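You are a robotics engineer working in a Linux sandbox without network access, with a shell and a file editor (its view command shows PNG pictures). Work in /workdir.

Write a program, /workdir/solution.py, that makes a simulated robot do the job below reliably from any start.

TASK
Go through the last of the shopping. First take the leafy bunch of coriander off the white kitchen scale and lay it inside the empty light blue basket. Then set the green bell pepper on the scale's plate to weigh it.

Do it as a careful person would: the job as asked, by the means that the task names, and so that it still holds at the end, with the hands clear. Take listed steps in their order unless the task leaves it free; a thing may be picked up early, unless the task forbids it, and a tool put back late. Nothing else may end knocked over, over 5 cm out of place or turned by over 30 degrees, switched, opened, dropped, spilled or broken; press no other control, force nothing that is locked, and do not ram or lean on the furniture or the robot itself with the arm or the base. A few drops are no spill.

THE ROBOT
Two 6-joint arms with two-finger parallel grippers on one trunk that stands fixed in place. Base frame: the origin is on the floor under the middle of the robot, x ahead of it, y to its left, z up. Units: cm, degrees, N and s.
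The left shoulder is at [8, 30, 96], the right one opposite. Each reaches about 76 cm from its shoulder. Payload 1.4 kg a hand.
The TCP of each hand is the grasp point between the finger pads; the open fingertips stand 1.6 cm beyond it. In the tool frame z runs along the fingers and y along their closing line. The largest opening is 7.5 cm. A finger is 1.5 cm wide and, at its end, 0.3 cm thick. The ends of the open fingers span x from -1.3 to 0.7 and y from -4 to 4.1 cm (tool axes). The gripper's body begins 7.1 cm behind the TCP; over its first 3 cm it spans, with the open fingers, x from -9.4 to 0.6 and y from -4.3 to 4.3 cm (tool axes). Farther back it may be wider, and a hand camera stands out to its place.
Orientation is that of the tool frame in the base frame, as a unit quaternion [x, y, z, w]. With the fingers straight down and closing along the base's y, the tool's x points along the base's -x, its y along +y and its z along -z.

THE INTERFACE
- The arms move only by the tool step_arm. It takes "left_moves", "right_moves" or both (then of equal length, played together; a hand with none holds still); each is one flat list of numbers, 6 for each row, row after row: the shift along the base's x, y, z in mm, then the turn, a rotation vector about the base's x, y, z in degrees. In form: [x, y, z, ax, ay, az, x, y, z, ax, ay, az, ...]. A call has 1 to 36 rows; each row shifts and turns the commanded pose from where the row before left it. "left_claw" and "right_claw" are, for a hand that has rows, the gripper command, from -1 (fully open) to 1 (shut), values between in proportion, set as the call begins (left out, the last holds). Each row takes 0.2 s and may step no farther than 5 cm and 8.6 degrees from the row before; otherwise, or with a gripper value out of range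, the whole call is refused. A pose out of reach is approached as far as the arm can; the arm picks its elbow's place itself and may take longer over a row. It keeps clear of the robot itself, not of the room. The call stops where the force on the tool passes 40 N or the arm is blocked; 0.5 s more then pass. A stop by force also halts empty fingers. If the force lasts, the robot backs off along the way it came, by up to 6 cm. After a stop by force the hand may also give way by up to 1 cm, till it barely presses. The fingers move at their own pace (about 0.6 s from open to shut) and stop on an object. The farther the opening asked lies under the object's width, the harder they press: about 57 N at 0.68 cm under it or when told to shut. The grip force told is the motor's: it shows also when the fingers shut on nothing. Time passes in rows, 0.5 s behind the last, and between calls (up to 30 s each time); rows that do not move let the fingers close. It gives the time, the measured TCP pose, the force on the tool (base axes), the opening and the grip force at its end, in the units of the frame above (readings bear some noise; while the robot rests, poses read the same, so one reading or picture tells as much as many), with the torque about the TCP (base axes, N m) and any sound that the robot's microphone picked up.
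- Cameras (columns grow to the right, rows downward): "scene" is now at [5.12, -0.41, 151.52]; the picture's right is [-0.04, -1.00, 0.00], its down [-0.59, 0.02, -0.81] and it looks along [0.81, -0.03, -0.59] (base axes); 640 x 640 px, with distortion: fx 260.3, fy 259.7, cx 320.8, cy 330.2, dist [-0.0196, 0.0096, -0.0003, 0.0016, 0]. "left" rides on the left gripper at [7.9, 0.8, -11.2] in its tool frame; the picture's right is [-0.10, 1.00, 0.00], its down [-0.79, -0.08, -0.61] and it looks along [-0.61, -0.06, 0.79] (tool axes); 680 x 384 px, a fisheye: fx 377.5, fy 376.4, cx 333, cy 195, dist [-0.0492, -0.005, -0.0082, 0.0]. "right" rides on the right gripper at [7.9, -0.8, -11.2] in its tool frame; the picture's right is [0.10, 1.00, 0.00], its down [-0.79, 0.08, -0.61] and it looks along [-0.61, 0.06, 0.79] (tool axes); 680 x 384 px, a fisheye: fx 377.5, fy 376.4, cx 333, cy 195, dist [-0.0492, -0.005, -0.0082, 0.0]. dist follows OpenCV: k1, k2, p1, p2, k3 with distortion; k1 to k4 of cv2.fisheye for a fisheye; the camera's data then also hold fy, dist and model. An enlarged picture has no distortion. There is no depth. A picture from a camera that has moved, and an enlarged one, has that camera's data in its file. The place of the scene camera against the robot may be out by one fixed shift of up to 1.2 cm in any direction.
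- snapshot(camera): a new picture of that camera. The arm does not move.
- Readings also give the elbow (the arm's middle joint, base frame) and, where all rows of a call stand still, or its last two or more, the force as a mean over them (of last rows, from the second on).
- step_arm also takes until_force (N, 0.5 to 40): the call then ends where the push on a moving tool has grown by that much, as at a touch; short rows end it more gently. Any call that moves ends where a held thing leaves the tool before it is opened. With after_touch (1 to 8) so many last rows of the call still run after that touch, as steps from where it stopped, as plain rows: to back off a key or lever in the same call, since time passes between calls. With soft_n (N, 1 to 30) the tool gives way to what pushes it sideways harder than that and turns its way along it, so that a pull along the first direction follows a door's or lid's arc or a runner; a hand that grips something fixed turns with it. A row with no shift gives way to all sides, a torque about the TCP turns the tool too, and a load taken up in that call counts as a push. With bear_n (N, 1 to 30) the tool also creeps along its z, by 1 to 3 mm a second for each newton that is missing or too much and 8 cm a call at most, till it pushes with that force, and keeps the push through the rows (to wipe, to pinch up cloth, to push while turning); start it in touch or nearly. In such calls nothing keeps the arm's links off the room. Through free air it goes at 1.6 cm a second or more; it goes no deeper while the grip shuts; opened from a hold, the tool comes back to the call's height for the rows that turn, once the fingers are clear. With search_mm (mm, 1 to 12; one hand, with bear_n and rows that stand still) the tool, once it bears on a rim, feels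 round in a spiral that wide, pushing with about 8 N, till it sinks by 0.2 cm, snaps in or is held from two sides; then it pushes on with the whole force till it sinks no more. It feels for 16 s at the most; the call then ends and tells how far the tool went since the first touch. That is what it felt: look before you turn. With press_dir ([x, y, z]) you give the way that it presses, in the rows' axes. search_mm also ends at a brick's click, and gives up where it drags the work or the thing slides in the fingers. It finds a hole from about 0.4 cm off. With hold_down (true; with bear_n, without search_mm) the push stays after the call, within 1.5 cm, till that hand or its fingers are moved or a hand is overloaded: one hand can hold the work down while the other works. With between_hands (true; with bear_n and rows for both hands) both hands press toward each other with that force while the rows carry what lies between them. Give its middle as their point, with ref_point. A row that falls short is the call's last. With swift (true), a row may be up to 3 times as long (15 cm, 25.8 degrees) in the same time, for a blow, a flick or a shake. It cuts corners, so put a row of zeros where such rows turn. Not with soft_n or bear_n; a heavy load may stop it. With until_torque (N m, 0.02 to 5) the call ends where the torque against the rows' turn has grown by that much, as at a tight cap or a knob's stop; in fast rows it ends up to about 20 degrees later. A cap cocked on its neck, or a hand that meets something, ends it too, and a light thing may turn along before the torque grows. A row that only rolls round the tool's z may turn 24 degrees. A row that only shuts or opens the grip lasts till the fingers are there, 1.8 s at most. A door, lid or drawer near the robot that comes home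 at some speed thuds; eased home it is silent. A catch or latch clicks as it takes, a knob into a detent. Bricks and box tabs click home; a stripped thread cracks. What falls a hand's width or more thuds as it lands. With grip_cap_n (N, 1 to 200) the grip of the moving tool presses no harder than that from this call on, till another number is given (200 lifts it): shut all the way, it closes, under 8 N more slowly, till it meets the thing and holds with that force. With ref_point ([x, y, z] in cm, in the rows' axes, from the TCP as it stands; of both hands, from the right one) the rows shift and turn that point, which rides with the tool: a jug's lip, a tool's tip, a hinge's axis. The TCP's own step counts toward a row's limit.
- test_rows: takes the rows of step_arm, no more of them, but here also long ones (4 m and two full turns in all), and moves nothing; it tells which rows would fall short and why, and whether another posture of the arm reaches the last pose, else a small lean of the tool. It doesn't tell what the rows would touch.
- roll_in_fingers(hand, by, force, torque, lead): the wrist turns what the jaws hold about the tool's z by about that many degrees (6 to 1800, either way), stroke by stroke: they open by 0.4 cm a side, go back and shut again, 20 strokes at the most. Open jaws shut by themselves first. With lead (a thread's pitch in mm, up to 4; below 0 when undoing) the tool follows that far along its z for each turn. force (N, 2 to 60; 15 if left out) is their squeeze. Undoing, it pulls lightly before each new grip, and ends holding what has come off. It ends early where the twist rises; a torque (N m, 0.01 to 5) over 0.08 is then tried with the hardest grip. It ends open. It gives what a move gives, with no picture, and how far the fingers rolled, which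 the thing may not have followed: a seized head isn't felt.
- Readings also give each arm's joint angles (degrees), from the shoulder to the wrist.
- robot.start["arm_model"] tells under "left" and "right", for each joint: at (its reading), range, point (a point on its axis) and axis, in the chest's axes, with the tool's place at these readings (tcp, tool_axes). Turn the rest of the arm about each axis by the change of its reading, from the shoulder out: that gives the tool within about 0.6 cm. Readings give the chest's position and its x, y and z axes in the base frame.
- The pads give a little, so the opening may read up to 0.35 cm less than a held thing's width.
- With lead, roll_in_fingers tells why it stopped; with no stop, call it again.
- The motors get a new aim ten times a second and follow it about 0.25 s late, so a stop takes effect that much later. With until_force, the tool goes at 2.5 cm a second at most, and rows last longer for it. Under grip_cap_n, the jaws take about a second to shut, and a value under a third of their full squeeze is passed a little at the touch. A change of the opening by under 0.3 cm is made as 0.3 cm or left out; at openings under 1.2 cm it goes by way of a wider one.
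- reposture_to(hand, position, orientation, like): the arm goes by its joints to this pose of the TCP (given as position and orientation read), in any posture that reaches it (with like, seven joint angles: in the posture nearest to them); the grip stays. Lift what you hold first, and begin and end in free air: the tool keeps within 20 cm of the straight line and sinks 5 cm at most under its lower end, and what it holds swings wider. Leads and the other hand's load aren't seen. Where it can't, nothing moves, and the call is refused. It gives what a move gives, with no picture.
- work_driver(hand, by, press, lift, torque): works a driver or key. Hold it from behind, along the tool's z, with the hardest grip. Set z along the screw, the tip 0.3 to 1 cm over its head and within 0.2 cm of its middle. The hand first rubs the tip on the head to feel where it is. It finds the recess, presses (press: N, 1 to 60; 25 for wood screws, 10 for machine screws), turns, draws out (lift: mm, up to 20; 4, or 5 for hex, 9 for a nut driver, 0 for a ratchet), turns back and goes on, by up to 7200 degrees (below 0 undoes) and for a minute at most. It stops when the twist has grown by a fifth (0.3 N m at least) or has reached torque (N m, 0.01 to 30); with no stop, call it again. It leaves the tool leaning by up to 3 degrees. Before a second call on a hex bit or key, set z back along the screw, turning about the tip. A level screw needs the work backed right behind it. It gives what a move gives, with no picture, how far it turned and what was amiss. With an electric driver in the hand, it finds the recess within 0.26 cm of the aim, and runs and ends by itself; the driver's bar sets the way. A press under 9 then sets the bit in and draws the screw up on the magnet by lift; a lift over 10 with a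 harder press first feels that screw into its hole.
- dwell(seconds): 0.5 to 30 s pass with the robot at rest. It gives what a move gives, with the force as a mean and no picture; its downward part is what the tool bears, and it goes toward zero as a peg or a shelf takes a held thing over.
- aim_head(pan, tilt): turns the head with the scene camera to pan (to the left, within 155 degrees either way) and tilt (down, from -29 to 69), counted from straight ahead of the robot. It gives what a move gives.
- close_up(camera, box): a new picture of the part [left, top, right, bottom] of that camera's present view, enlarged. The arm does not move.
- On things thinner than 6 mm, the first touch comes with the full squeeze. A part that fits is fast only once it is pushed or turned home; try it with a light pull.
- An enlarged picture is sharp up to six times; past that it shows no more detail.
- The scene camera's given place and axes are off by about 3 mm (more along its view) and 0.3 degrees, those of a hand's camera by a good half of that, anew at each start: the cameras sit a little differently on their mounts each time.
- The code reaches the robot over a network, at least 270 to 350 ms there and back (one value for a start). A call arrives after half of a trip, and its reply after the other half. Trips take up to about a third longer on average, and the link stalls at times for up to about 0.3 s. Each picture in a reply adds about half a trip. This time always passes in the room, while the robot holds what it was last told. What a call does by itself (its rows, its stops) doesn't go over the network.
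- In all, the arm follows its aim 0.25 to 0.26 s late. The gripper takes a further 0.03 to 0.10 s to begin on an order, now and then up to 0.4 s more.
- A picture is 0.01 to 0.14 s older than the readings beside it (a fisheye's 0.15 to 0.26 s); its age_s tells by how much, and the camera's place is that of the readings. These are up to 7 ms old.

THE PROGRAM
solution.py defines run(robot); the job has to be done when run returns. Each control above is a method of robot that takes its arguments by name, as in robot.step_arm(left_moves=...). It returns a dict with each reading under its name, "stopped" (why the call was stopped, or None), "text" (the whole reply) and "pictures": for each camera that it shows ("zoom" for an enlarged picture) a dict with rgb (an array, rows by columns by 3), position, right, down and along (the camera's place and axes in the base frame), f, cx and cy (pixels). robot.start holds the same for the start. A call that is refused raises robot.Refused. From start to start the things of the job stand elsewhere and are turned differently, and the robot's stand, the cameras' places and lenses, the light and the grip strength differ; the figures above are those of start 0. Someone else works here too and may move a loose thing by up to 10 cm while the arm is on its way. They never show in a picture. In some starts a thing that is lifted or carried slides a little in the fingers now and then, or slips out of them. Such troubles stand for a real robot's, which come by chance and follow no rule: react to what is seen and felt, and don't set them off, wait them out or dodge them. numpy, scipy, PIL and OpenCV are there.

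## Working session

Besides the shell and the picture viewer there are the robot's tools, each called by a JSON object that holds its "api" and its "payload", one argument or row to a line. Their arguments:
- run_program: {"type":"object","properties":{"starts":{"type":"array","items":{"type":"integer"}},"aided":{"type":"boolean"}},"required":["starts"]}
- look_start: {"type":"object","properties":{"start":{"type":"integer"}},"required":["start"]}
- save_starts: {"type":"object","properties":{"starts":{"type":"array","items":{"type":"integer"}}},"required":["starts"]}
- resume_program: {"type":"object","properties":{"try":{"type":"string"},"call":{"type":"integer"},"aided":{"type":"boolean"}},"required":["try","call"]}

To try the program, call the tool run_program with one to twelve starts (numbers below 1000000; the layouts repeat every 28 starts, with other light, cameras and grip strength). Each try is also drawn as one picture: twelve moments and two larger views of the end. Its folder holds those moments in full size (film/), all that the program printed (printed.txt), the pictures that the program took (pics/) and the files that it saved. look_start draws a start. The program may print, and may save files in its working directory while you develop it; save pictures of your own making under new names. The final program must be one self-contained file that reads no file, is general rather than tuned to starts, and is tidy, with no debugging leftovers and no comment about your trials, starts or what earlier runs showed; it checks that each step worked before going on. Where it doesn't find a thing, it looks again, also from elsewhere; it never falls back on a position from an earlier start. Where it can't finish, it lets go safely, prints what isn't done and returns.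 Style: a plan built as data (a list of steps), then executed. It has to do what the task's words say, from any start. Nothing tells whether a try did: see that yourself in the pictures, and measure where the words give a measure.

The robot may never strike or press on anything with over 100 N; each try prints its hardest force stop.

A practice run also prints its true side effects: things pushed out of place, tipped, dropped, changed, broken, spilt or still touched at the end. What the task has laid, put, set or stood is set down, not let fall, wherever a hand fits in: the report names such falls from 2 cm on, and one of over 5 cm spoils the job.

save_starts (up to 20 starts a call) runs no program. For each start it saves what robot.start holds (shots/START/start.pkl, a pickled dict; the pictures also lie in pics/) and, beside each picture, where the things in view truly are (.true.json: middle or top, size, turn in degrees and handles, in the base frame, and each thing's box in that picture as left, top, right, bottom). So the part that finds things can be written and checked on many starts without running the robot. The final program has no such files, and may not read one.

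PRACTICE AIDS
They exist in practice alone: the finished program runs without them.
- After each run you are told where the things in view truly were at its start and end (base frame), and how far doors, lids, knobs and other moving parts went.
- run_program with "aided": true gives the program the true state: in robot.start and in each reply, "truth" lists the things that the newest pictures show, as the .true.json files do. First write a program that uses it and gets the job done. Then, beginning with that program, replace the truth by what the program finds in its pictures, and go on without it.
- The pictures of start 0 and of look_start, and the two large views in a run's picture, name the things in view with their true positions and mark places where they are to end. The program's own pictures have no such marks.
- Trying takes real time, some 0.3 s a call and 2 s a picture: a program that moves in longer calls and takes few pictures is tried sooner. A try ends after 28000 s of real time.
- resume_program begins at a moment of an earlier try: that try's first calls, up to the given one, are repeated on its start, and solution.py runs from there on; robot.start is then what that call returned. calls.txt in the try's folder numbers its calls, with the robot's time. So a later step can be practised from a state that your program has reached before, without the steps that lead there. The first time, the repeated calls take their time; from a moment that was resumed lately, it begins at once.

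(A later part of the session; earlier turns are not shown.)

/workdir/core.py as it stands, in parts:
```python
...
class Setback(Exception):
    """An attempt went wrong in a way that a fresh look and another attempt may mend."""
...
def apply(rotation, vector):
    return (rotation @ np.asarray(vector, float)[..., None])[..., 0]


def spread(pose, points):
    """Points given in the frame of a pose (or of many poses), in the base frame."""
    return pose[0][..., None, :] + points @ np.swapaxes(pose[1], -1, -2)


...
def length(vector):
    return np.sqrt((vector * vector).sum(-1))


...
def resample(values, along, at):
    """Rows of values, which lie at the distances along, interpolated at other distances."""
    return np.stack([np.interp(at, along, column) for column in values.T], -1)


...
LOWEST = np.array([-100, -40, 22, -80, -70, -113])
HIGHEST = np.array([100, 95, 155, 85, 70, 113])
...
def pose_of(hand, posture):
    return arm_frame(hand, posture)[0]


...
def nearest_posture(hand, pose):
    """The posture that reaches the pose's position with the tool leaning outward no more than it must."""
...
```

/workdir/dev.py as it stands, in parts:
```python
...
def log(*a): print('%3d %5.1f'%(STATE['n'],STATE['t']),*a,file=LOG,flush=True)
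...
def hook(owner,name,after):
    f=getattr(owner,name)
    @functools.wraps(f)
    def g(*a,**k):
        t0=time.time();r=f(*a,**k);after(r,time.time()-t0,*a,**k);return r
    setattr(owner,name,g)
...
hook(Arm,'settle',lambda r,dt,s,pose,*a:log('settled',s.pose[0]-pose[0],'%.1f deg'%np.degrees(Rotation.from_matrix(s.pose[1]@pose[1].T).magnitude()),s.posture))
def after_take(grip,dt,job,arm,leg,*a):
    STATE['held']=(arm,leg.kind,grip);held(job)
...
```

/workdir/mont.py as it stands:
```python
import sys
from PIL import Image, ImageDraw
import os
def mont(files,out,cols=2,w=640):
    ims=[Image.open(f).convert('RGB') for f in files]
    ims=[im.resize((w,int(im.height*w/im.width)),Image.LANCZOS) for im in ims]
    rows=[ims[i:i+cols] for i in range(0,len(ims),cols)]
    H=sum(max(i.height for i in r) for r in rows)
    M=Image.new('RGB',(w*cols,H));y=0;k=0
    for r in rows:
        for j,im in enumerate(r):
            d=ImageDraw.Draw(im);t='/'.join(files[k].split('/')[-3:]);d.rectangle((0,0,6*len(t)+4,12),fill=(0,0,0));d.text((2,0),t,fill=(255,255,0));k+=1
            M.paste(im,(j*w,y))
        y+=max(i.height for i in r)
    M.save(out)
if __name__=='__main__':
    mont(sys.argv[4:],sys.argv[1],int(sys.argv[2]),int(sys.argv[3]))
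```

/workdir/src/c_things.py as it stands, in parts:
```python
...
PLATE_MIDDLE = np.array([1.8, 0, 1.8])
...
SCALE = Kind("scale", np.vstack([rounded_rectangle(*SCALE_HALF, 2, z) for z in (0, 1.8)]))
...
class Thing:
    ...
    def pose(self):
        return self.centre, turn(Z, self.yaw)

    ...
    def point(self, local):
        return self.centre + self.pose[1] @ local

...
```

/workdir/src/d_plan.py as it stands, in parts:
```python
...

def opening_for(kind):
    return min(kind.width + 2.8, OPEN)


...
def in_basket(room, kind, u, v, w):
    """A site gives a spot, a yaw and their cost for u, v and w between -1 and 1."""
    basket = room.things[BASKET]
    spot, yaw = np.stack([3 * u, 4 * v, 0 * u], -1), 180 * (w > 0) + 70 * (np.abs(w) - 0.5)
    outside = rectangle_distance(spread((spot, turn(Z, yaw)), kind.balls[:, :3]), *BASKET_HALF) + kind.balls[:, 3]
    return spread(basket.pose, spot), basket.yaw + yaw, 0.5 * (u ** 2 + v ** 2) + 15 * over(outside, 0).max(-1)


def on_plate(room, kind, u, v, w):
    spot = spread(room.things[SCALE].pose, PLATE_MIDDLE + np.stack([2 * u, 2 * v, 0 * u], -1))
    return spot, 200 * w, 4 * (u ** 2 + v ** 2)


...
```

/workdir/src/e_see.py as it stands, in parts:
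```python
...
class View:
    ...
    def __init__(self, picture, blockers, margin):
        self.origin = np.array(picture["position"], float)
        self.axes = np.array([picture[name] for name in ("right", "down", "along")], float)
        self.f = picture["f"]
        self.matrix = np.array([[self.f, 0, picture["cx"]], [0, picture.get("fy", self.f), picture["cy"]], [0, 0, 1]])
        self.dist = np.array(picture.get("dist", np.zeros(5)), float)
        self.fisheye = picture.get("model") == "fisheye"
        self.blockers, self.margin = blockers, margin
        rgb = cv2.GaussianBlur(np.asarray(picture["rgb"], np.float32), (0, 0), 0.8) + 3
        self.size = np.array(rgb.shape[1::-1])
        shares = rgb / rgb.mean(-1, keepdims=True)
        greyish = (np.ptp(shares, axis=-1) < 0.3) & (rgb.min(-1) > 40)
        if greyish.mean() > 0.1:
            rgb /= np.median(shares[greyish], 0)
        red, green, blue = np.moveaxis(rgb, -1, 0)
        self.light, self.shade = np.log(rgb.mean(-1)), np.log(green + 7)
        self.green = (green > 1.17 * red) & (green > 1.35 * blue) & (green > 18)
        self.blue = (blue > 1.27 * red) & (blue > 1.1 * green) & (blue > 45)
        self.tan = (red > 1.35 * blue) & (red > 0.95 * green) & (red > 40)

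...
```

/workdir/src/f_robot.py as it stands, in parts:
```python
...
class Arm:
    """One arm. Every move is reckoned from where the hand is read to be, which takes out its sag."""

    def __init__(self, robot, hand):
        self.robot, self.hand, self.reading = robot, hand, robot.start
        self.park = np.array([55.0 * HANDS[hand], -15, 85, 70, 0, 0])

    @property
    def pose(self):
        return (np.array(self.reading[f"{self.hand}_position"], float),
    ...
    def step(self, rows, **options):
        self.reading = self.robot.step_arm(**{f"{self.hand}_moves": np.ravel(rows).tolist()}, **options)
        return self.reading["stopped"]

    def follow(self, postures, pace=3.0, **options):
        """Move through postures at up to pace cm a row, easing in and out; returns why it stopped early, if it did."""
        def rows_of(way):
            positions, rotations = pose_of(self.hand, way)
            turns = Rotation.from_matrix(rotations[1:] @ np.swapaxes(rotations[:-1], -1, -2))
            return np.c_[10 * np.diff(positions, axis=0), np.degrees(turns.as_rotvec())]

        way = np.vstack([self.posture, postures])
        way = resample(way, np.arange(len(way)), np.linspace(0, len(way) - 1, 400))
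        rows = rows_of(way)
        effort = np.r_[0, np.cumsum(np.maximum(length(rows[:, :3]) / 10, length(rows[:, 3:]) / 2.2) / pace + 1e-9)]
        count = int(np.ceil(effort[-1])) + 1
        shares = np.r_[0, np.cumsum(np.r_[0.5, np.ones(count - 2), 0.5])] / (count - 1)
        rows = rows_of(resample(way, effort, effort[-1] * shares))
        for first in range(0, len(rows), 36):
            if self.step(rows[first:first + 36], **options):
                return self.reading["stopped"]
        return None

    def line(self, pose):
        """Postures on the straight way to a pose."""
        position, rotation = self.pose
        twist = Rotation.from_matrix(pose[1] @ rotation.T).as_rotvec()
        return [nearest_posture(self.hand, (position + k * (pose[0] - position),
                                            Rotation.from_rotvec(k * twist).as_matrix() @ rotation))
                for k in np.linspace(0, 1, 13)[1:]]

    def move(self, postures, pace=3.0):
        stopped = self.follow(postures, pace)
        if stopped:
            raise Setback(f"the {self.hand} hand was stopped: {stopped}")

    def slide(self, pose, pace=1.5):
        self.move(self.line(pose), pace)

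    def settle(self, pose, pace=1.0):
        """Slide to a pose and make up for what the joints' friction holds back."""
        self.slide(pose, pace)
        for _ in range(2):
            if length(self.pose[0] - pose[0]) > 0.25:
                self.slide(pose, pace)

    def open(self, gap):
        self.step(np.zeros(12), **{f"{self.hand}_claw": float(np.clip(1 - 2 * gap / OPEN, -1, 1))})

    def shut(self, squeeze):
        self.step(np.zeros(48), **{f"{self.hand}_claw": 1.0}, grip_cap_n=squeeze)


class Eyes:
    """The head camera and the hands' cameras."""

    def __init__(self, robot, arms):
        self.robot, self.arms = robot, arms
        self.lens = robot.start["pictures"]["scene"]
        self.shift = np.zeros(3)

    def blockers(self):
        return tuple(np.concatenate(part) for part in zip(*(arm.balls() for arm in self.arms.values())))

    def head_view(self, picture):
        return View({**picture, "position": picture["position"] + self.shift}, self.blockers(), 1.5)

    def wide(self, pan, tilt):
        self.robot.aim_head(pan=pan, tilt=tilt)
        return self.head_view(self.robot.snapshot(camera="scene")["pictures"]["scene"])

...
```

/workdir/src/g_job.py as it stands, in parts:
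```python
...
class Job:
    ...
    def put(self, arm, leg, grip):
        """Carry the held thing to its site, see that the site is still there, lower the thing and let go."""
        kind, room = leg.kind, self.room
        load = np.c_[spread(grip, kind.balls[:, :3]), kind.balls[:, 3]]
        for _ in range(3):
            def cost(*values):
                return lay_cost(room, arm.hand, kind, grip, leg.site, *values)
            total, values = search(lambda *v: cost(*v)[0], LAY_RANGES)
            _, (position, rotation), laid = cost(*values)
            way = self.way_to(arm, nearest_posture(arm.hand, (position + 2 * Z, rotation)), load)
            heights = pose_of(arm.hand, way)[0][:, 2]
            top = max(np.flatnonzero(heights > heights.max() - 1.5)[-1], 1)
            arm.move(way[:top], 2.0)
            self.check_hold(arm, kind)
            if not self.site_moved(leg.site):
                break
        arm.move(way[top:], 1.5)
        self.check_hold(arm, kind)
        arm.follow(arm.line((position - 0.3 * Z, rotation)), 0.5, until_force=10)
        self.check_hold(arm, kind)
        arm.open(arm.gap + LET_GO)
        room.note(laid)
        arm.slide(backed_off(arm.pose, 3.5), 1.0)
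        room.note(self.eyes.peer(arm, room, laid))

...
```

View /workdir/runs/006_start3/film.png

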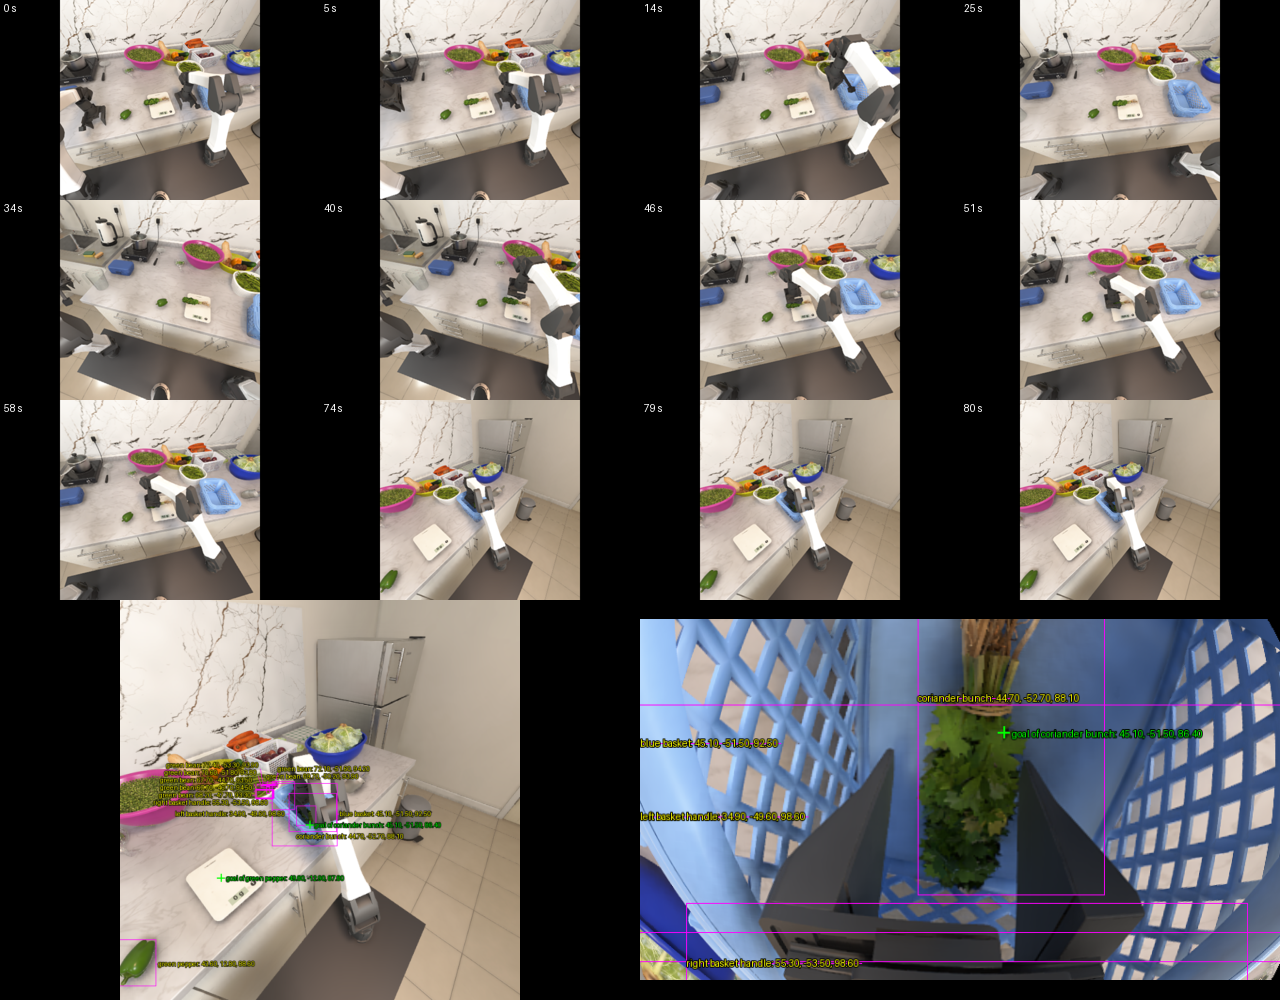

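```bash
cd /workdir; ls runs/006_start3/pics | grep png | tr '\n' ' '; python3 mont.py view/a.png 3 520 $(ls runs/006_start3/pics/*.png | tail -6) $(ls runs/006_start0/pics/*.png | tail -6)
```

```text
000_left.png 000_right.png 000_scene.png 010_scene.png 012_zoom.png 015_zoom.png 017_zoom.png 023_zoom.png 024_right.png 027_right.png 029_right.png 037_right.png 041_zoom.png 042_right.png 049_right.png 
```

View /workdir/view/a.png

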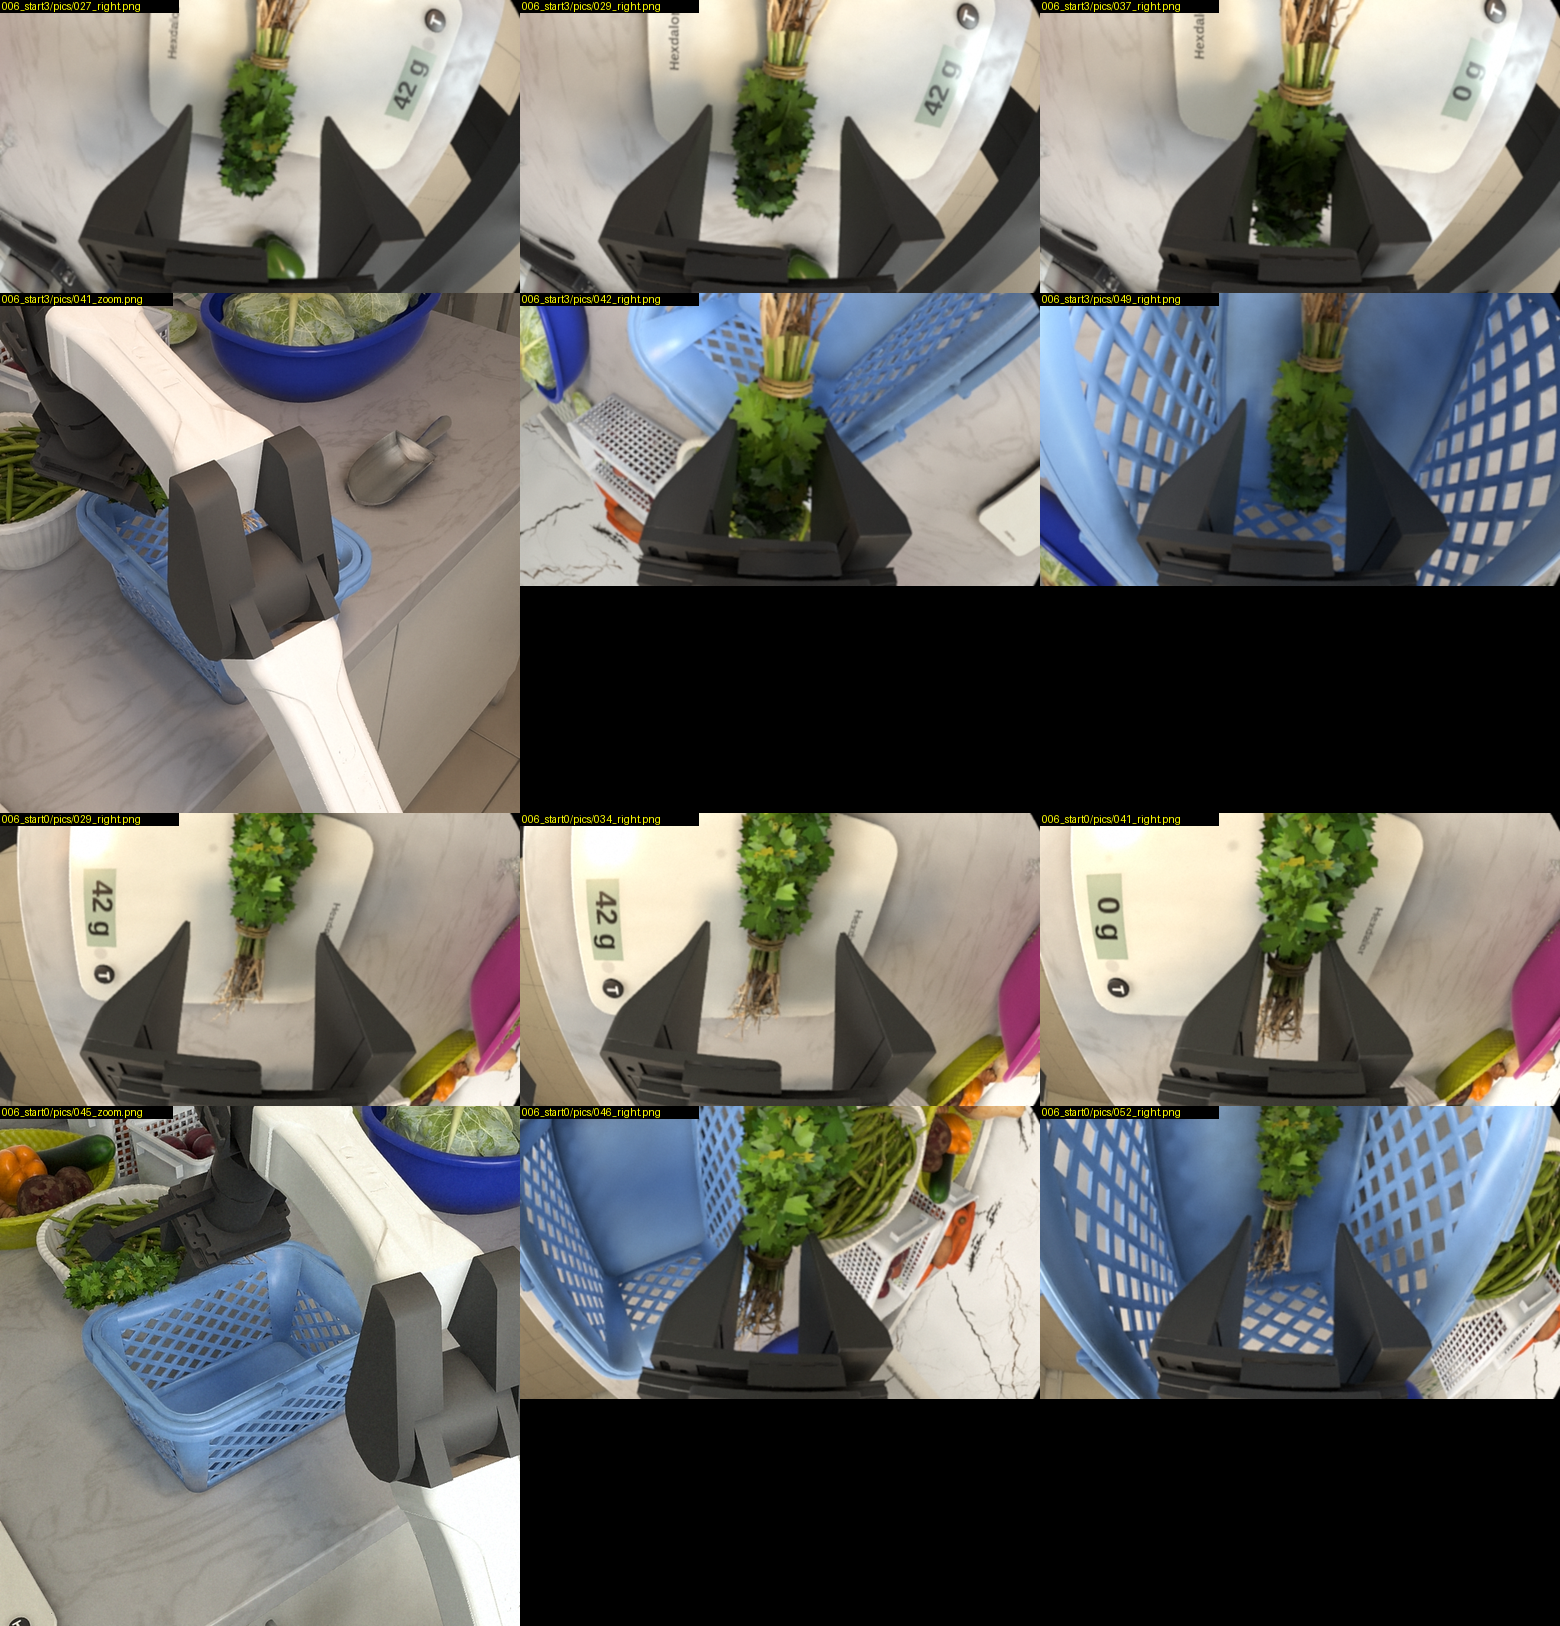

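```bash
cd /workdir; python3 - <<'E'
p='src/f_robot.py';s=open(p).read()
s=s.replace('''    """One arm. Every move is reckoned from where the hand is read to be, which takes out its sag."""''','''    """One arm: its latest reading, and the posture that it is aiming at, which its soft joints lag behind."""''')
s=s.replace('''70, 0, 0])
''','''70, 0, 0])
        self.aim = self.posture
''',1)
s=s.replace('''        return self.reading["stopped"]

    def follow''','''        if self.reading["stopped"] or "bear_n" in options:
            self.aim = self.posture
        return self.reading["stopped"]

    def follow''')
i=s.index("    def follow");j=s.index("    def open")
s=s[:i]+'''    def move(self, postures, pace=3.0):
        """Move through postures at up to pace cm a row, easing in and out."""
        def rows_of(way):
            positions, rotations = pose_of(self.hand, way)
            turns = Rotation.from_matrix(rotations[1:] @ np.swapaxes(rotations[:-1], -1, -2))
            return np.c_[10 * np.diff(positions, axis=0), np.degrees(turns.as_rotvec())]

        way = np.vstack([self.aim, postures])
        way = resample(way, np.arange(len(way)), np.linspace(0, len(way) - 1, 600))
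        rows = rows_of(way)
        effort = np.r_[0, np.cumsum(np.maximum(length(rows[:, :3]) / 10, length(rows[:, 3:]) / 2.2) / pace + 1e-9)]
        count = int(np.ceil(effort[-1]))
        rows = rows_of(resample(way, effort, effort[-1] * np.r_[0, np.arange(0.5, count), count] / count))
        self.aim = way[-1]
        for first in range(0, len(rows), 36):
            if self.step(rows[first:first + 36]):
                raise Setback(f"the {self.hand} hand was {self.reading['stopped']}")

    def slide(self, pose, pace=1.5):
        """Move straight to a pose."""
        position, rotation = self.pose
        twist = Rotation.from_matrix(pose[1] @ rotation.T).as_rotvec()
        self.move([nearest_posture(self.hand, (position + k * (pose[0] - position),
                                               Rotation.from_rotvec(k * twist).as_matrix() @ rotation))
                   for k in np.linspace(0, 1, 13)[1:]], pace)

    def settle(self, pose, pace=1.0):
        """Slide to a pose and make up for what the joints' friction holds back."""
        self.slide(pose, pace)
        goal = self.aim
        for _ in range(3):
            if length(self.pose[0] - pose_of(self.hand, goal)[0]) > 0.25:
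                self.move([np.clip(self.aim + goal - self.posture, LOWEST - 2, HIGHEST + 2)], pace)

    def touch_down(self):
        """Sink until the hand or its load bears lightly on what is below."""
        self.step(np.zeros(60), bear_n=2, press_dir=[0, 0, -1])

'''+s[j:]
open(p,'w').write(s)
p='src/g_job.py';s=open(p).read()
s=s.replace('''        arm.follow(arm.line((position - 0.3 * Z, rotation)), 0.5, until_force=10)
''','''        arm.settle((position + 0.8 * Z, rotation))
        arm.touch_down()
''')
open(p,'w').write(s)
p='src/d_plan.py';s=open(p).read()
s=s.replace("return spread(basket.pose, spot), basket.yaw + yaw","return basket.point(spot), basket.yaw + yaw")
s=s.replace("spread(room.things[SCALE].pose, PLATE_MIDDLE + np.stack([2 * u, 2 * v, 0 * u], -1))","room.things[SCALE].point(PLATE_MIDDLE + np.stack([2 * u, 2 * v, 0 * u], -1))")
open(p,'w').write(s)
p='src/c_things.py';s=open(p).read()
s=s.replace("return self.centre + self.pose[1] @ local","return self.centre + apply(self.pose[1], local)")
open(p,'w').write(s)
p='src/e_see.py';s=open(p).read()
s=s.replace("(blue > 1.27 * red) &","(blue > 1.27 * red) & (blue < 3.5 * red) &")
open(p,'w').write(s)
p='dev.py';s=open(p).read()
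s=s.replace("def after_take","""def after_move(r,dt,s,postures,*a):
    P=np.vstack([STATE.get(s.hand,s.aim),postures]);STATE[s.hand]=s.aim
    log('      lag',s.aim-s.posture,'dir',P[-1]-P[max(len(P)*5//6-1,0)],'cart',s.pose[0]-pose_of(s.hand,s.aim)[0])
hook(Arm,'move',after_move)
def after_take""")
open(p,'w').write(s)
E
python3 build.py
```

```text
(no output)
```

{"api": "run_program", "payload": {
  "starts": [0,7],
  "aided": true
}}

```text
start 0: the program ran to its end; ended at 222 s after 121 calls; force stops 0; side effects: none; picture: runs/007_start0/film.png
truly, at the start (base frame, cm): coriander bunch middle [55.0, -1.6, 89.5], turned -90.0 degrees; green pepper middle [62.7, 29.2, 88.6], turned 37.0 degrees; kitchen scale pan top [54.8, -4.1, 87.8], turned -90.0 degrees; kitchen scale tare button middle [44.4, -9.6, 87.9], slid to -0.0 (shut 0.0, open 0.2); right basket handle middle [55.9, -30.2, 98.6], turned to -0.0 degrees (shut 0.0, open 100.0); top left unit drawer middle [58.8, 43.5, 73.5], slid to 0.0 (shut 0.0, open 47.5); blue basket middle [56.1, -40.6, 92.5], turned 91.0 degrees; kitchen scale middle [53.0, -4.1, 86.9], turned -90.0 degrees; left basket handle middle [56.3, -51.0, 98.6], turned to -0.0 degrees (shut 0.0, open 100.0); second left unit drawer middle [58.8, 43.5, 60.1], slid to 0.0 (shut 0.0, open 47.5); measuring jug middle [53.0, 72.0, 93.2], turned 110.0 degrees; right middle cupboard door middle [38.9, -46.3, 48.5], turned to 0.0 degrees (shut 0.0, open 108.0); green bean middle [72.7, -41.7, 94.5], turned -103.0 degrees
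truly, at the end (base frame, cm): coriander bunch middle [58.2, -40.0, 88.1], turned -95.0 degrees; blue basket top [56.1, -40.6, 86.4], turned 91.0 degrees; green pepper middle [54.6, -3.6, 90.4], turned -29.0 degrees; kitchen scale pan top [54.8, -4.1, 87.8], turned -90.0 degrees; left basket handle middle [56.2, -51.0, 98.6], turned to -0.0 degrees (shut 0.0, open 100.0); blue basket middle [56.1, -40.6, 92.5], turned 91.0 degrees; right basket handle middle [55.9, -30.2, 98.6], turned to -0.0 degrees (shut 0.0, open 100.0)
truly, parts that move: kitchen scale tare button slides from 0 (shut) to 2 (open) mm: -0 at the start, -0 to -0 on the way, -0 at the end; right basket handle turns from 0 (shut) to 100 (open) degrees: -0 at the start, -0 to -0 on the way, -0 at the end; top left unit drawer slides from 0 (shut) to 475 (open) mm: 0 at the start, 0 to 0 on the way, 0 at the end; left basket handle turns from 0 (shut) to 100 (open) degrees: -0 at the start, -0 to -0 on the way, -0 at the end; second left unit drawer slides from 0 (shut) to 475 (open) mm: 0 at the start, 0 to 0 on the way, 0 at the end; right middle cupboard door turns from 0 (shut) to 108 (open) degrees: 0 at the start, 0 to 0 on the way, 0 at the end; freezer box lid turns from 0 (shut) to 105 (open) degrees: -0 at the start, -0 to -0 on the way, -0 at the end; ceramic hot plate heat dial turns from 210 (shut) to 0 (open) degrees: 210 at the start, 210 to 210 on the way, 210 at the end
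Done: raise the hands out of the head camera's way.
Done: lay the coriander in the basket.
Done: set the pepper on the scale's plate.

start 7: the program ran to its end; ended at 186 s after 104 calls; force stops 0; side effects: none; picture: runs/007_start7/film.png
truly, at the start (base frame, cm): coriander bunch middle [44.1, 5.5, 89.5], turned -90.0 degrees; blue basket top [44.5, -28.6, 86.4], turned -172.0 degrees; green pepper middle [61.3, 18.8, 88.6], turned -18.0 degrees; kitchen scale pan top [43.9, 3.0, 87.8], turned -90.0 degrees; blue basket middle [44.5, -28.6, 92.5], turned -172.0 degrees; green bean middle [67.7, -44.7, 93.5], turned -107.0 degrees; green bean middle [68.2, -47.7, 93.3], turned -99.0 degrees; green bean middle [67.7, -46.7, 94.5], turned -103.0 degrees; left basket handle middle [54.8, -27.2, 98.6], turned to -0.0 degrees (shut 0.0, open 100.0); right basket handle middle [34.2, -30.0, 98.6], turned to -0.0 degrees (shut 0.0, open 100.0); top left unit drawer middle [53.8, 38.5, 73.5], slid to 0.0 (shut 0.0, open 47.5); green bean middle [69.7, -50.2, 93.9], turned -37.0 degrees; green bean middle [72.0, -42.4, 91.9], turned -132.0 degrees; green bean middle [70.6, -51.8, 93.8], turned -115.0 degrees; green bean middle [72.0, -45.5, 94.3], turned -146.0 degrees; green bean middle [72.6, -45.5, 94.9], turned -38.0 degrees
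truly, at the end (base frame, cm): coriander bunch middle [47.9, -31.1, 88.1], turned -175.0 degrees; blue basket top [46.3, -28.4, 86.4], turned -172.0 degrees; green pepper middle [46.1, 4.8, 90.4], turned -33.0 degrees; kitchen scale pan top [43.9, 3.0, 87.8], turned -90.0 degrees; right basket handle middle [36.0, -29.8, 98.6], turned to -0.0 degrees (shut 0.0, open 100.0); blue basket middle [46.3, -28.4, 92.5], turned -172.0 degrees
truly, parts that move: left basket handle turns from 0 (shut) to 100 (open) degrees: -0 at the start, -0 to -0 on the way, -0 at the end; right basket handle turns from 0 (shut) to 100 (open) degrees: -0 at the start, -0 to -0 on the way, -0 at the end; top left unit drawer slides from 0 (shut) to 475 (open) mm: 0 at the start, 0 to 0 on the way, 0 at the end; kitchen scale tare button slides from 0 (shut) to 2 (open) mm: -0 at the start, -0 to -0 on the way, -0 at the end; second left unit drawer slides from 0 (shut) to 475 (open) mm: 0 at the start, 0 to 0 on the way, 0 at the end; freezer box lid turns from 0 (shut) to 105 (open) degrees: -0 at the start, -0 to -0 on the way, -0 at the end; ceramic hot plate heat dial turns from 210 (shut) to 0 (open) degrees: 210 at the start, 210 to 210 on the way, 210 at the end
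Done: raise the hands out of the head camera's way.
Done: lay the coriander in the basket.
Done: set the pepper on the scale's plate.
```

```bash
cd /workdir; cut -c1-190 runs/007_start7/log.txt | tail -n +22 | grep -v "^.\{10\}    right\|^.\{10\}    left" | head -90; grep -h "bear_n" runs/007_*/log.txt
```

```text
 18  41.9       lag [ 0.24  0.55 -1.13  0.21 -0.33 -0.27] dir [ 0.26  2.14 -2.41 -0.1  -0.21 -0.43] cart [-0.09 -0.23 -0.06]
 19  43.1       lag [ 0.31  0.9  -0.06  0.66 -0.35 -0.39] dir [ 0.24  0.55 -1.13  0.21 -0.33 -0.27] cart [0.29 0.04 0.82]
 20  44.3       lag [ 0.15  1.34 -2.54  1.7  -0.01 -0.48] dir [ 0.08  0.35  1.07  0.45 -0.02 -0.12] cart [ 0.09 -0.07  0.05]
 21  45.5       lag [ 0.06 -0.72  0.88 -0.59  0.18 -0.45] dir [-0.16  0.43 -2.47  1.03  0.33 -0.09] cart [ 0.01 -0.1  -0.25]
 21  45.5 settled [-0.09 -0.05 -0.32] 0.2 deg [ 42.16  58.57  22.99  81.51  11.55 -48.75]
 22  45.5 peer coriander [45.18  2.86 89.6 ] 269 ERR [ 1.08 -2.64  0.1 ] -0.9 misfit 0.19
 23  47.9       lag [-0.05  2.6  -2.69  2.08 -0.22  0.29] dir [-0.02 -0.17  1.56 -1.19 -0.33  0.48] cart [0.08 0.19 1.1 ]
 24  49.2       lag [-0.08  0.83 -1.88  0.89 -0.17  0.27] dir [-0.05  2.6  -2.69  2.08 -0.22  0.29] cart [-0.17 -0.01 -0.12]
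 25  50.6       lag [-0.08 -1.85  3.39 -2.22 -0.1   0.22] dir [-0.03 -1.77  0.81 -1.19  0.05 -0.02] cart [-0.08  0.04 -0.12]
 25  50.6 settled [0.09 0.05 0.  ] 0.5 deg [ 42.09  59.43  26.23  78.7   10.15 -46.76]
 26  50.6 peer coriander [45.39  3.33 89.6 ] 269 ERR [ 1.29 -2.17  0.1 ] -0.9 misfit 0.18
 27  53.4       lag [ 0.11  0.29 -0.31 -0.72 -0.31  0.33] dir [ 0.2  -0.3   2.28 -2.28 -0.45  0.31] cart [-0.25 -0.27  0.05]
 28  54.6       lag [ 0.14  0.61 -0.13 -0.18 -0.26  0.25] dir [ 0.11  0.29 -0.31 -0.72 -0.31  0.33] cart [ 0.01 -0.08  0.47]
 29  55.8       lag [ 0.15 -0.5   1.88 -1.09 -0.18  0.24] dir [ 0.03  0.32  0.18  0.54  0.05 -0.08] cart [0.19 0.04 0.43]
 29  55.8 settled [ 0.18  0.12 -0.04] 0.1 deg [ 42.87  57.64  36.68  68.79   8.28 -45.49]
 31  62.2       lag [-0.   -0.99  0.99 -1.08  0.02 -0.04] dir [ 0.    0.05 -1.8   1.24 -0.01  0.  ] cart [-0.17 -0.16 -0.47]
 32  62.2 HELD est-true [ 0.7  -2.13 -0.34] axis est [-0.03 -1.    0.01] yaw est -91.5 true -92.0 tilt 1
 32  62.2 way clearance 1.5
 33  68.6       lag [-0.2  -0.44 -0.36  0.04 -0.25  0.43] dir [-5.72 -3.83  8.05 -1.59 -2.52  5.42] cart [-0.03  0.2  -0.54]
 35  70.4 basket basket [ 46.06 -30.2   86.  ] 9 ERR [ 1.56 -1.6 ] 0.6
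 36  70.4 HELD est-true [-1.18 -1.02 -0.29] axis est [-0.87 -0.48 -0.1 ] yaw est -151.3 true -152.0 tilt 13
 37  74.8       lag [-0.18  1.34  0.73 -1.71  0.82  0.55] dir [-1.05  1.45  4.03 -4.86  2.2   2.44] cart [-0.25 -0.15  1.26]
 38  76.7       lag [-0.01  1.33  0.32 -1.41  0.43  0.64] dir [-0.05  0.5   0.62 -1.04  0.21  0.14] cart [-0.29 -0.17  1.05]
 39  78.1       lag [-0.04  0.99  0.41 -1.99  0.74  0.72] dir [-0.01  1.33  0.32 -1.41  0.43  0.64] cart [-0.5  -0.25  0.84]
 40  79.3       lag [ 0.1   0.78  0.21 -1.96  0.67  0.81] dir [-0.03 -0.34  0.1  -0.59  0.31  0.07] cart [-0.62 -0.35  0.59]
 41  80.5       lag [ 0.09  0.51  0.05 -1.92  0.64  0.76] dir [ 0.14 -0.2  -0.2   0.03 -0.08  0.1 ] cart [-0.72 -0.33  0.32]
 41  80.5 settled [-0.1   0.02 -0.27] 0.4 deg [ 1.87 30.32 86.07 47.1  -6.57 -4.54]
 44  86.5       lag [ 0.18 -1.64 -0.99  2.3  -0.5   0.08] dir [ 0.15 -0.6  -1.07  1.69 -0.05  0.14] cart [ 0.35  0.02 -1.54]
 45  86.5 peer coriander [ 46.23 -31.23  88.2 ] 184 ERR [-1.67 -0.13  0.1 ] -1.0 misfit 0.20
 45  86.5 way clearance 0.5
 46  92.3       lag [-0.81  1.21 -3.76  3.33  0.1  -1.63] dir [-11.1   -6.94   1.47   4.27  -0.81   0.16] cart [ 0.61 -0.   -0.93]
 50  97.1 basket basket [ 47.83 -30.08  86.  ] 8 ERR [ 1.53 -1.68] 0.4
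 52  99.1 spot [('coriander [ 48.94 -33.17  88.2 ] 548 ERR [ 1.04 -2.07  0.1 ] 2.7', np.float64(0.25))]
 54 101.9 spot [('pepper [61.96 17.43 88.6 ] -20 ERR [ 0.66 -1.37 -0.  ] -1.8', np.float64(0.09))]
 54 101.9 SURVEY ['scale [43.33  1.67 86.  ] 0', 'basket [ 47.83 -30.08  86.  ] 8 ERR [ 1.53 -1.68] 0.4', 'coriander [ 48.94 -33.17  88.2 ] 548 ERR [ 1.04 -2.07  0.1 ] 2.7', 'pepper [61.96 1
 54 101.9 PRINT Done: lay the coriander in the basket.
 58 107.2 basket basket [ 47.83 -30.08  86.  ] 8 ERR [ 1.53 -1.68] 0.4
 60 109.2 spot [('coriander [ 48.94 -33.19  88.2 ] 188 ERR [ 1.04 -2.09  0.1 ] 3.1', np.float64(0.25))]
 62 112.2 spot [('pepper [61.96 17.45 88.6 ] -20 ERR [ 0.66 -1.35 -0.  ] -1.7', np.float64(0.09))]
 62 112.2 SURVEY ['scale [43.33  1.67 86.  ] 0', 'basket [ 47.83 -30.08  86.  ] 8 ERR [ 1.53 -1.68] 0.4', 'coriander [ 48.94 -33.19  88.2 ] 188 ERR [ 1.04 -2.09  0.1 ] 3.1', 'pepper [61.96 1
 62 112.2 LEG left on_plate 0.6 0 [  0.25 -27.55   1.22  -0.6   -0.     0.    -0.19   0.03   0.03] 3s
 63 117.6 way clearance 5.6
 64 123.3       lag [-0.29 -0.13  0.82 -0.97 -0.02  0.31] dir [-11.72   9.16  -4.22  -2.81  -0.35   1.25] cart [-0.05  0.25  0.23]
 66 124.6 spot [('pepper [62.06 17.46 88.6 ] 341 ERR [ 0.76 -1.34  0.  ] -1.2', np.float64(0.08))]
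 67 124.6 peer pepper [62.67 17.79 88.6 ] -20 ERR [ 1.37 -1.01 -0.  ] -1.7 misfit 0.07
 68 128.7       lag [-0.26  0.14  0.15 -0.4   0.22  0.01] dir [-0.11  5.9  -9.27  2.99  0.03  0.08] cart [-0.07  0.21  0.16]
 69 129.9       lag [-0.34 -0.62  2.53 -1.55  0.36  0.06] dir [-0.26  0.14  0.15 -0.4   0.22  0.01] cart [0.13 0.2  0.63]
 70 131.1       lag [-0.28 -1.87  1.99 -1.51  0.42  0.14] dir [-0.08 -0.75  2.38 -1.15  0.14  0.05] cart [-0.07  0.16 -0.85]
 71 132.5       lag [-0.19 -0.72  1.05 -0.42  0.3   0.  ] dir [ 0.06 -1.26 -0.54  0.04  0.06  0.08] cart [ 0.14  0.07 -0.14]
 71 132.5 settled [ 0.19 -0.08  0.72] 1.3 deg [-12.01  54.87  34.74  60.24  -2.25   7.56]
 72 132.5 peer pepper [62.55 17.88 88.6 ] -21 ERR [ 1.25 -0.92 -0.  ] -2.7 misfit 0.09
 73 135.2       lag [-0.03  0.78  0.51 -0.74 -0.1   0.17] dir [ 0.03  0.59  0.56 -0.74 -0.09  0.21] cart [-0.06  0.06  0.93]
 74 136.4       lag [-0.06  0.16  0.98 -0.78 -0.2   0.38] dir [-0.03  0.78  0.51 -0.74 -0.1   0.17] cart [0.05 0.08 0.61]
 75 137.6       lag [-0.06 -0.23  1.59 -0.82 -0.15  0.4 ] dir [-0.03 -0.61  0.48 -0.04 -0.09  0.2 ] cart [0.19 0.03 0.57]
 75 137.6 settled [ 0.15 -0.05 -0.03] 0.2 deg [-11.88  57.17  37.29  56.86  -2.65   8.37]
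 76 137.6 peer pepper [62.21 18.08 88.6 ] -20 ERR [ 0.91 -0.72 -0.  ] -2.2 misfit 0.09
 77 140.3       lag [ 0.03  0.2   0.13 -0.08  0.44 -0.18] dir [ 0.    0.48  0.65 -0.87  0.11 -0.08] cart [ 0.01 -0.15  0.26]
 78 141.6       lag [-0.1  -0.15  1.58 -0.84  0.76 -0.18] dir [ 0.03  0.2   0.13 -0.08  0.44 -0.18] cart [ 0.2  -0.15  0.65]
 79 142.8       lag [-0.2  -0.03  1.77 -0.69  0.95 -0.19] dir [-0.13 -0.34  1.45 -0.76  0.31 -0.  ] cart [ 0.37 -0.14  0.88]
 80 144.0       lag [-0.18  0.38  1.3  -0.15  1.11 -0.22] dir [-0.1   0.11  0.19  0.15  0.19 -0.01] cart [ 0.45 -0.22  1.08]
 80 144.0 settled [ 0.08 -0.08  0.2 ] 0.5 deg [-11.89  58.31  41.09  52.48  -2.35   8.08]
 82 149.8       lag [ 0.01  0.29 -0.34 -0.06  0.11  0.03] dir [ 0.    1.12 -3.9   2.78  0.    0.  ] cart [-0.11 -0.02  0.08]
 83 149.8 HELD est-true [ 1.59 -0.85  0.58] axis est [ 0.94 -0.34  0.01] yaw est -19.9 true -18.0 tilt 21
 83 149.8 way clearance 7.8
 84 154.8       lag [-0.17 -0.74 -0.24 -0.22  0.28 -0.05] dir [-3.78 -4.25  8.81 -2.84  0.3  -0.69] cart [-0.15  0.19 -0.79]
 86 156.2 scale scale [43.15  1.96 86.  ] 0 ERR [ 1.05 -1.04] 0.0
 87 156.2 HELD est-true [ 0.45 -1.64  0.18] axis est [ 0.8  -0.61  0.02] yaw est -37.3 true -36.0 tilt 20
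 88 159.2       lag [-0.29 -1.01  0.11 -0.4   0.41 -0.19] dir [-0.47 -0.38  1.3  -0.25  0.03 -0.09] cart [-0.07  0.22 -0.79]
 89 160.7       lag [-0.1  -0.64  0.31 -0.92  0.08 -0.07] dir [-0.07 -0.14  0.55 -0.73  0.1  -0.05] cart [-0.19  0.22 -0.45]
 90 161.9       lag [-0.08 -1.25  0.33 -0.86  0.08 -0.23] dir [-0.1  -0.64  0.31 -0.92  0.08 -0.07] cart [-0.2   0.22 -0.93]
 91 163.1       lag [-0.18 -1.27  0.01 -0.38  0.28 -0.39] dir [ 0.02 -0.61  0.02  0.06 -0.01 -0.16] cart [-0.15  0.22 -1.07]
 91 163.1 settled [ 0.05  0.01 -0.14] 0.2 deg [-35.41  30.93  82.82  38.42  -0.21   3.91]
 94 169.1       lag [-0.07 -0.75 -1.09  1.57 -0.02 -0.03] dir [-0.02 -0.73 -0.84  1.57  0.01 -0.02] cart [ 0.12 -0.01 -1.01]
 95 169.1 peer pepper [45.39  2.17 90.4 ] -40 ERR [ 0.39 -1.73 -0.  ] -2.9 misfit 0.10
 95 169.1 way clearance 0.7
 96 176.0       lag [ 0.39  0.49 -1.17  1.57 -0.15  0.11] dir [16.03 -7.35  0.88  5.52  0.26 -0.5 ] cart [ 0.29  0.13 -0.12]
100 180.7 basket basket [ 47.98 -29.46  86.  ] 8 ERR [ 1.68 -1.06] 0.5
102 183.1 spot [('pepper [47.01  4.12 90.4 ] -40 ERR [ 0.91 -0.68 -0.  ] -7.1', np.float64(0.08))]
104 185.6 spot [('coriander [ 49.08 -32.54  88.2 ] 188 ERR [ 1.18 -1.44  0.1 ] 2.8', np.float64(0.25))]
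104 185.6 SURVEY ['scale [43.33  2.33 86.  ] 0', 'basket [ 47.98 -29.46  86.  ] 8 ERR [ 1.68 -1.06] 0.5', 'pepper [47.01  4.12 90.4 ] -40 ERR [ 0.91 -0.68 -0.  ] -7.1', 'coriander [ 49.08 -3
104 185.6 PRINT Done: set the pepper on the scale's plate.
 39  82.8     right 10 {'bear_n': 2, 'press_dir': [0, 0, -1]} -> [ 58.02 -41.13  88.6 ] gap 2.93 F [ 4.5 -2.3  3.3]  
107 196.9     left 10 {'bear_n': 2, 'press_dir': [0, 0, -1]} -> [54.58 -4.54 90.88] gap 5.17 F [ 5.8 -4.   3.2]  
 42  83.3     right 10 {'bear_n': 2, 'press_dir': [0, 0, -1]} -> [ 48.79 -30.79  88.68] gap 3.64 F [-0.7 -1.1  4.4]  
 92 165.9     left 10 {'bear_n': 2, 'press_dir': [0, 0, -1]} -> [45.15  2.45 90.39] gap 5.08 F [ 2.8 -1.9  2.9]  
```

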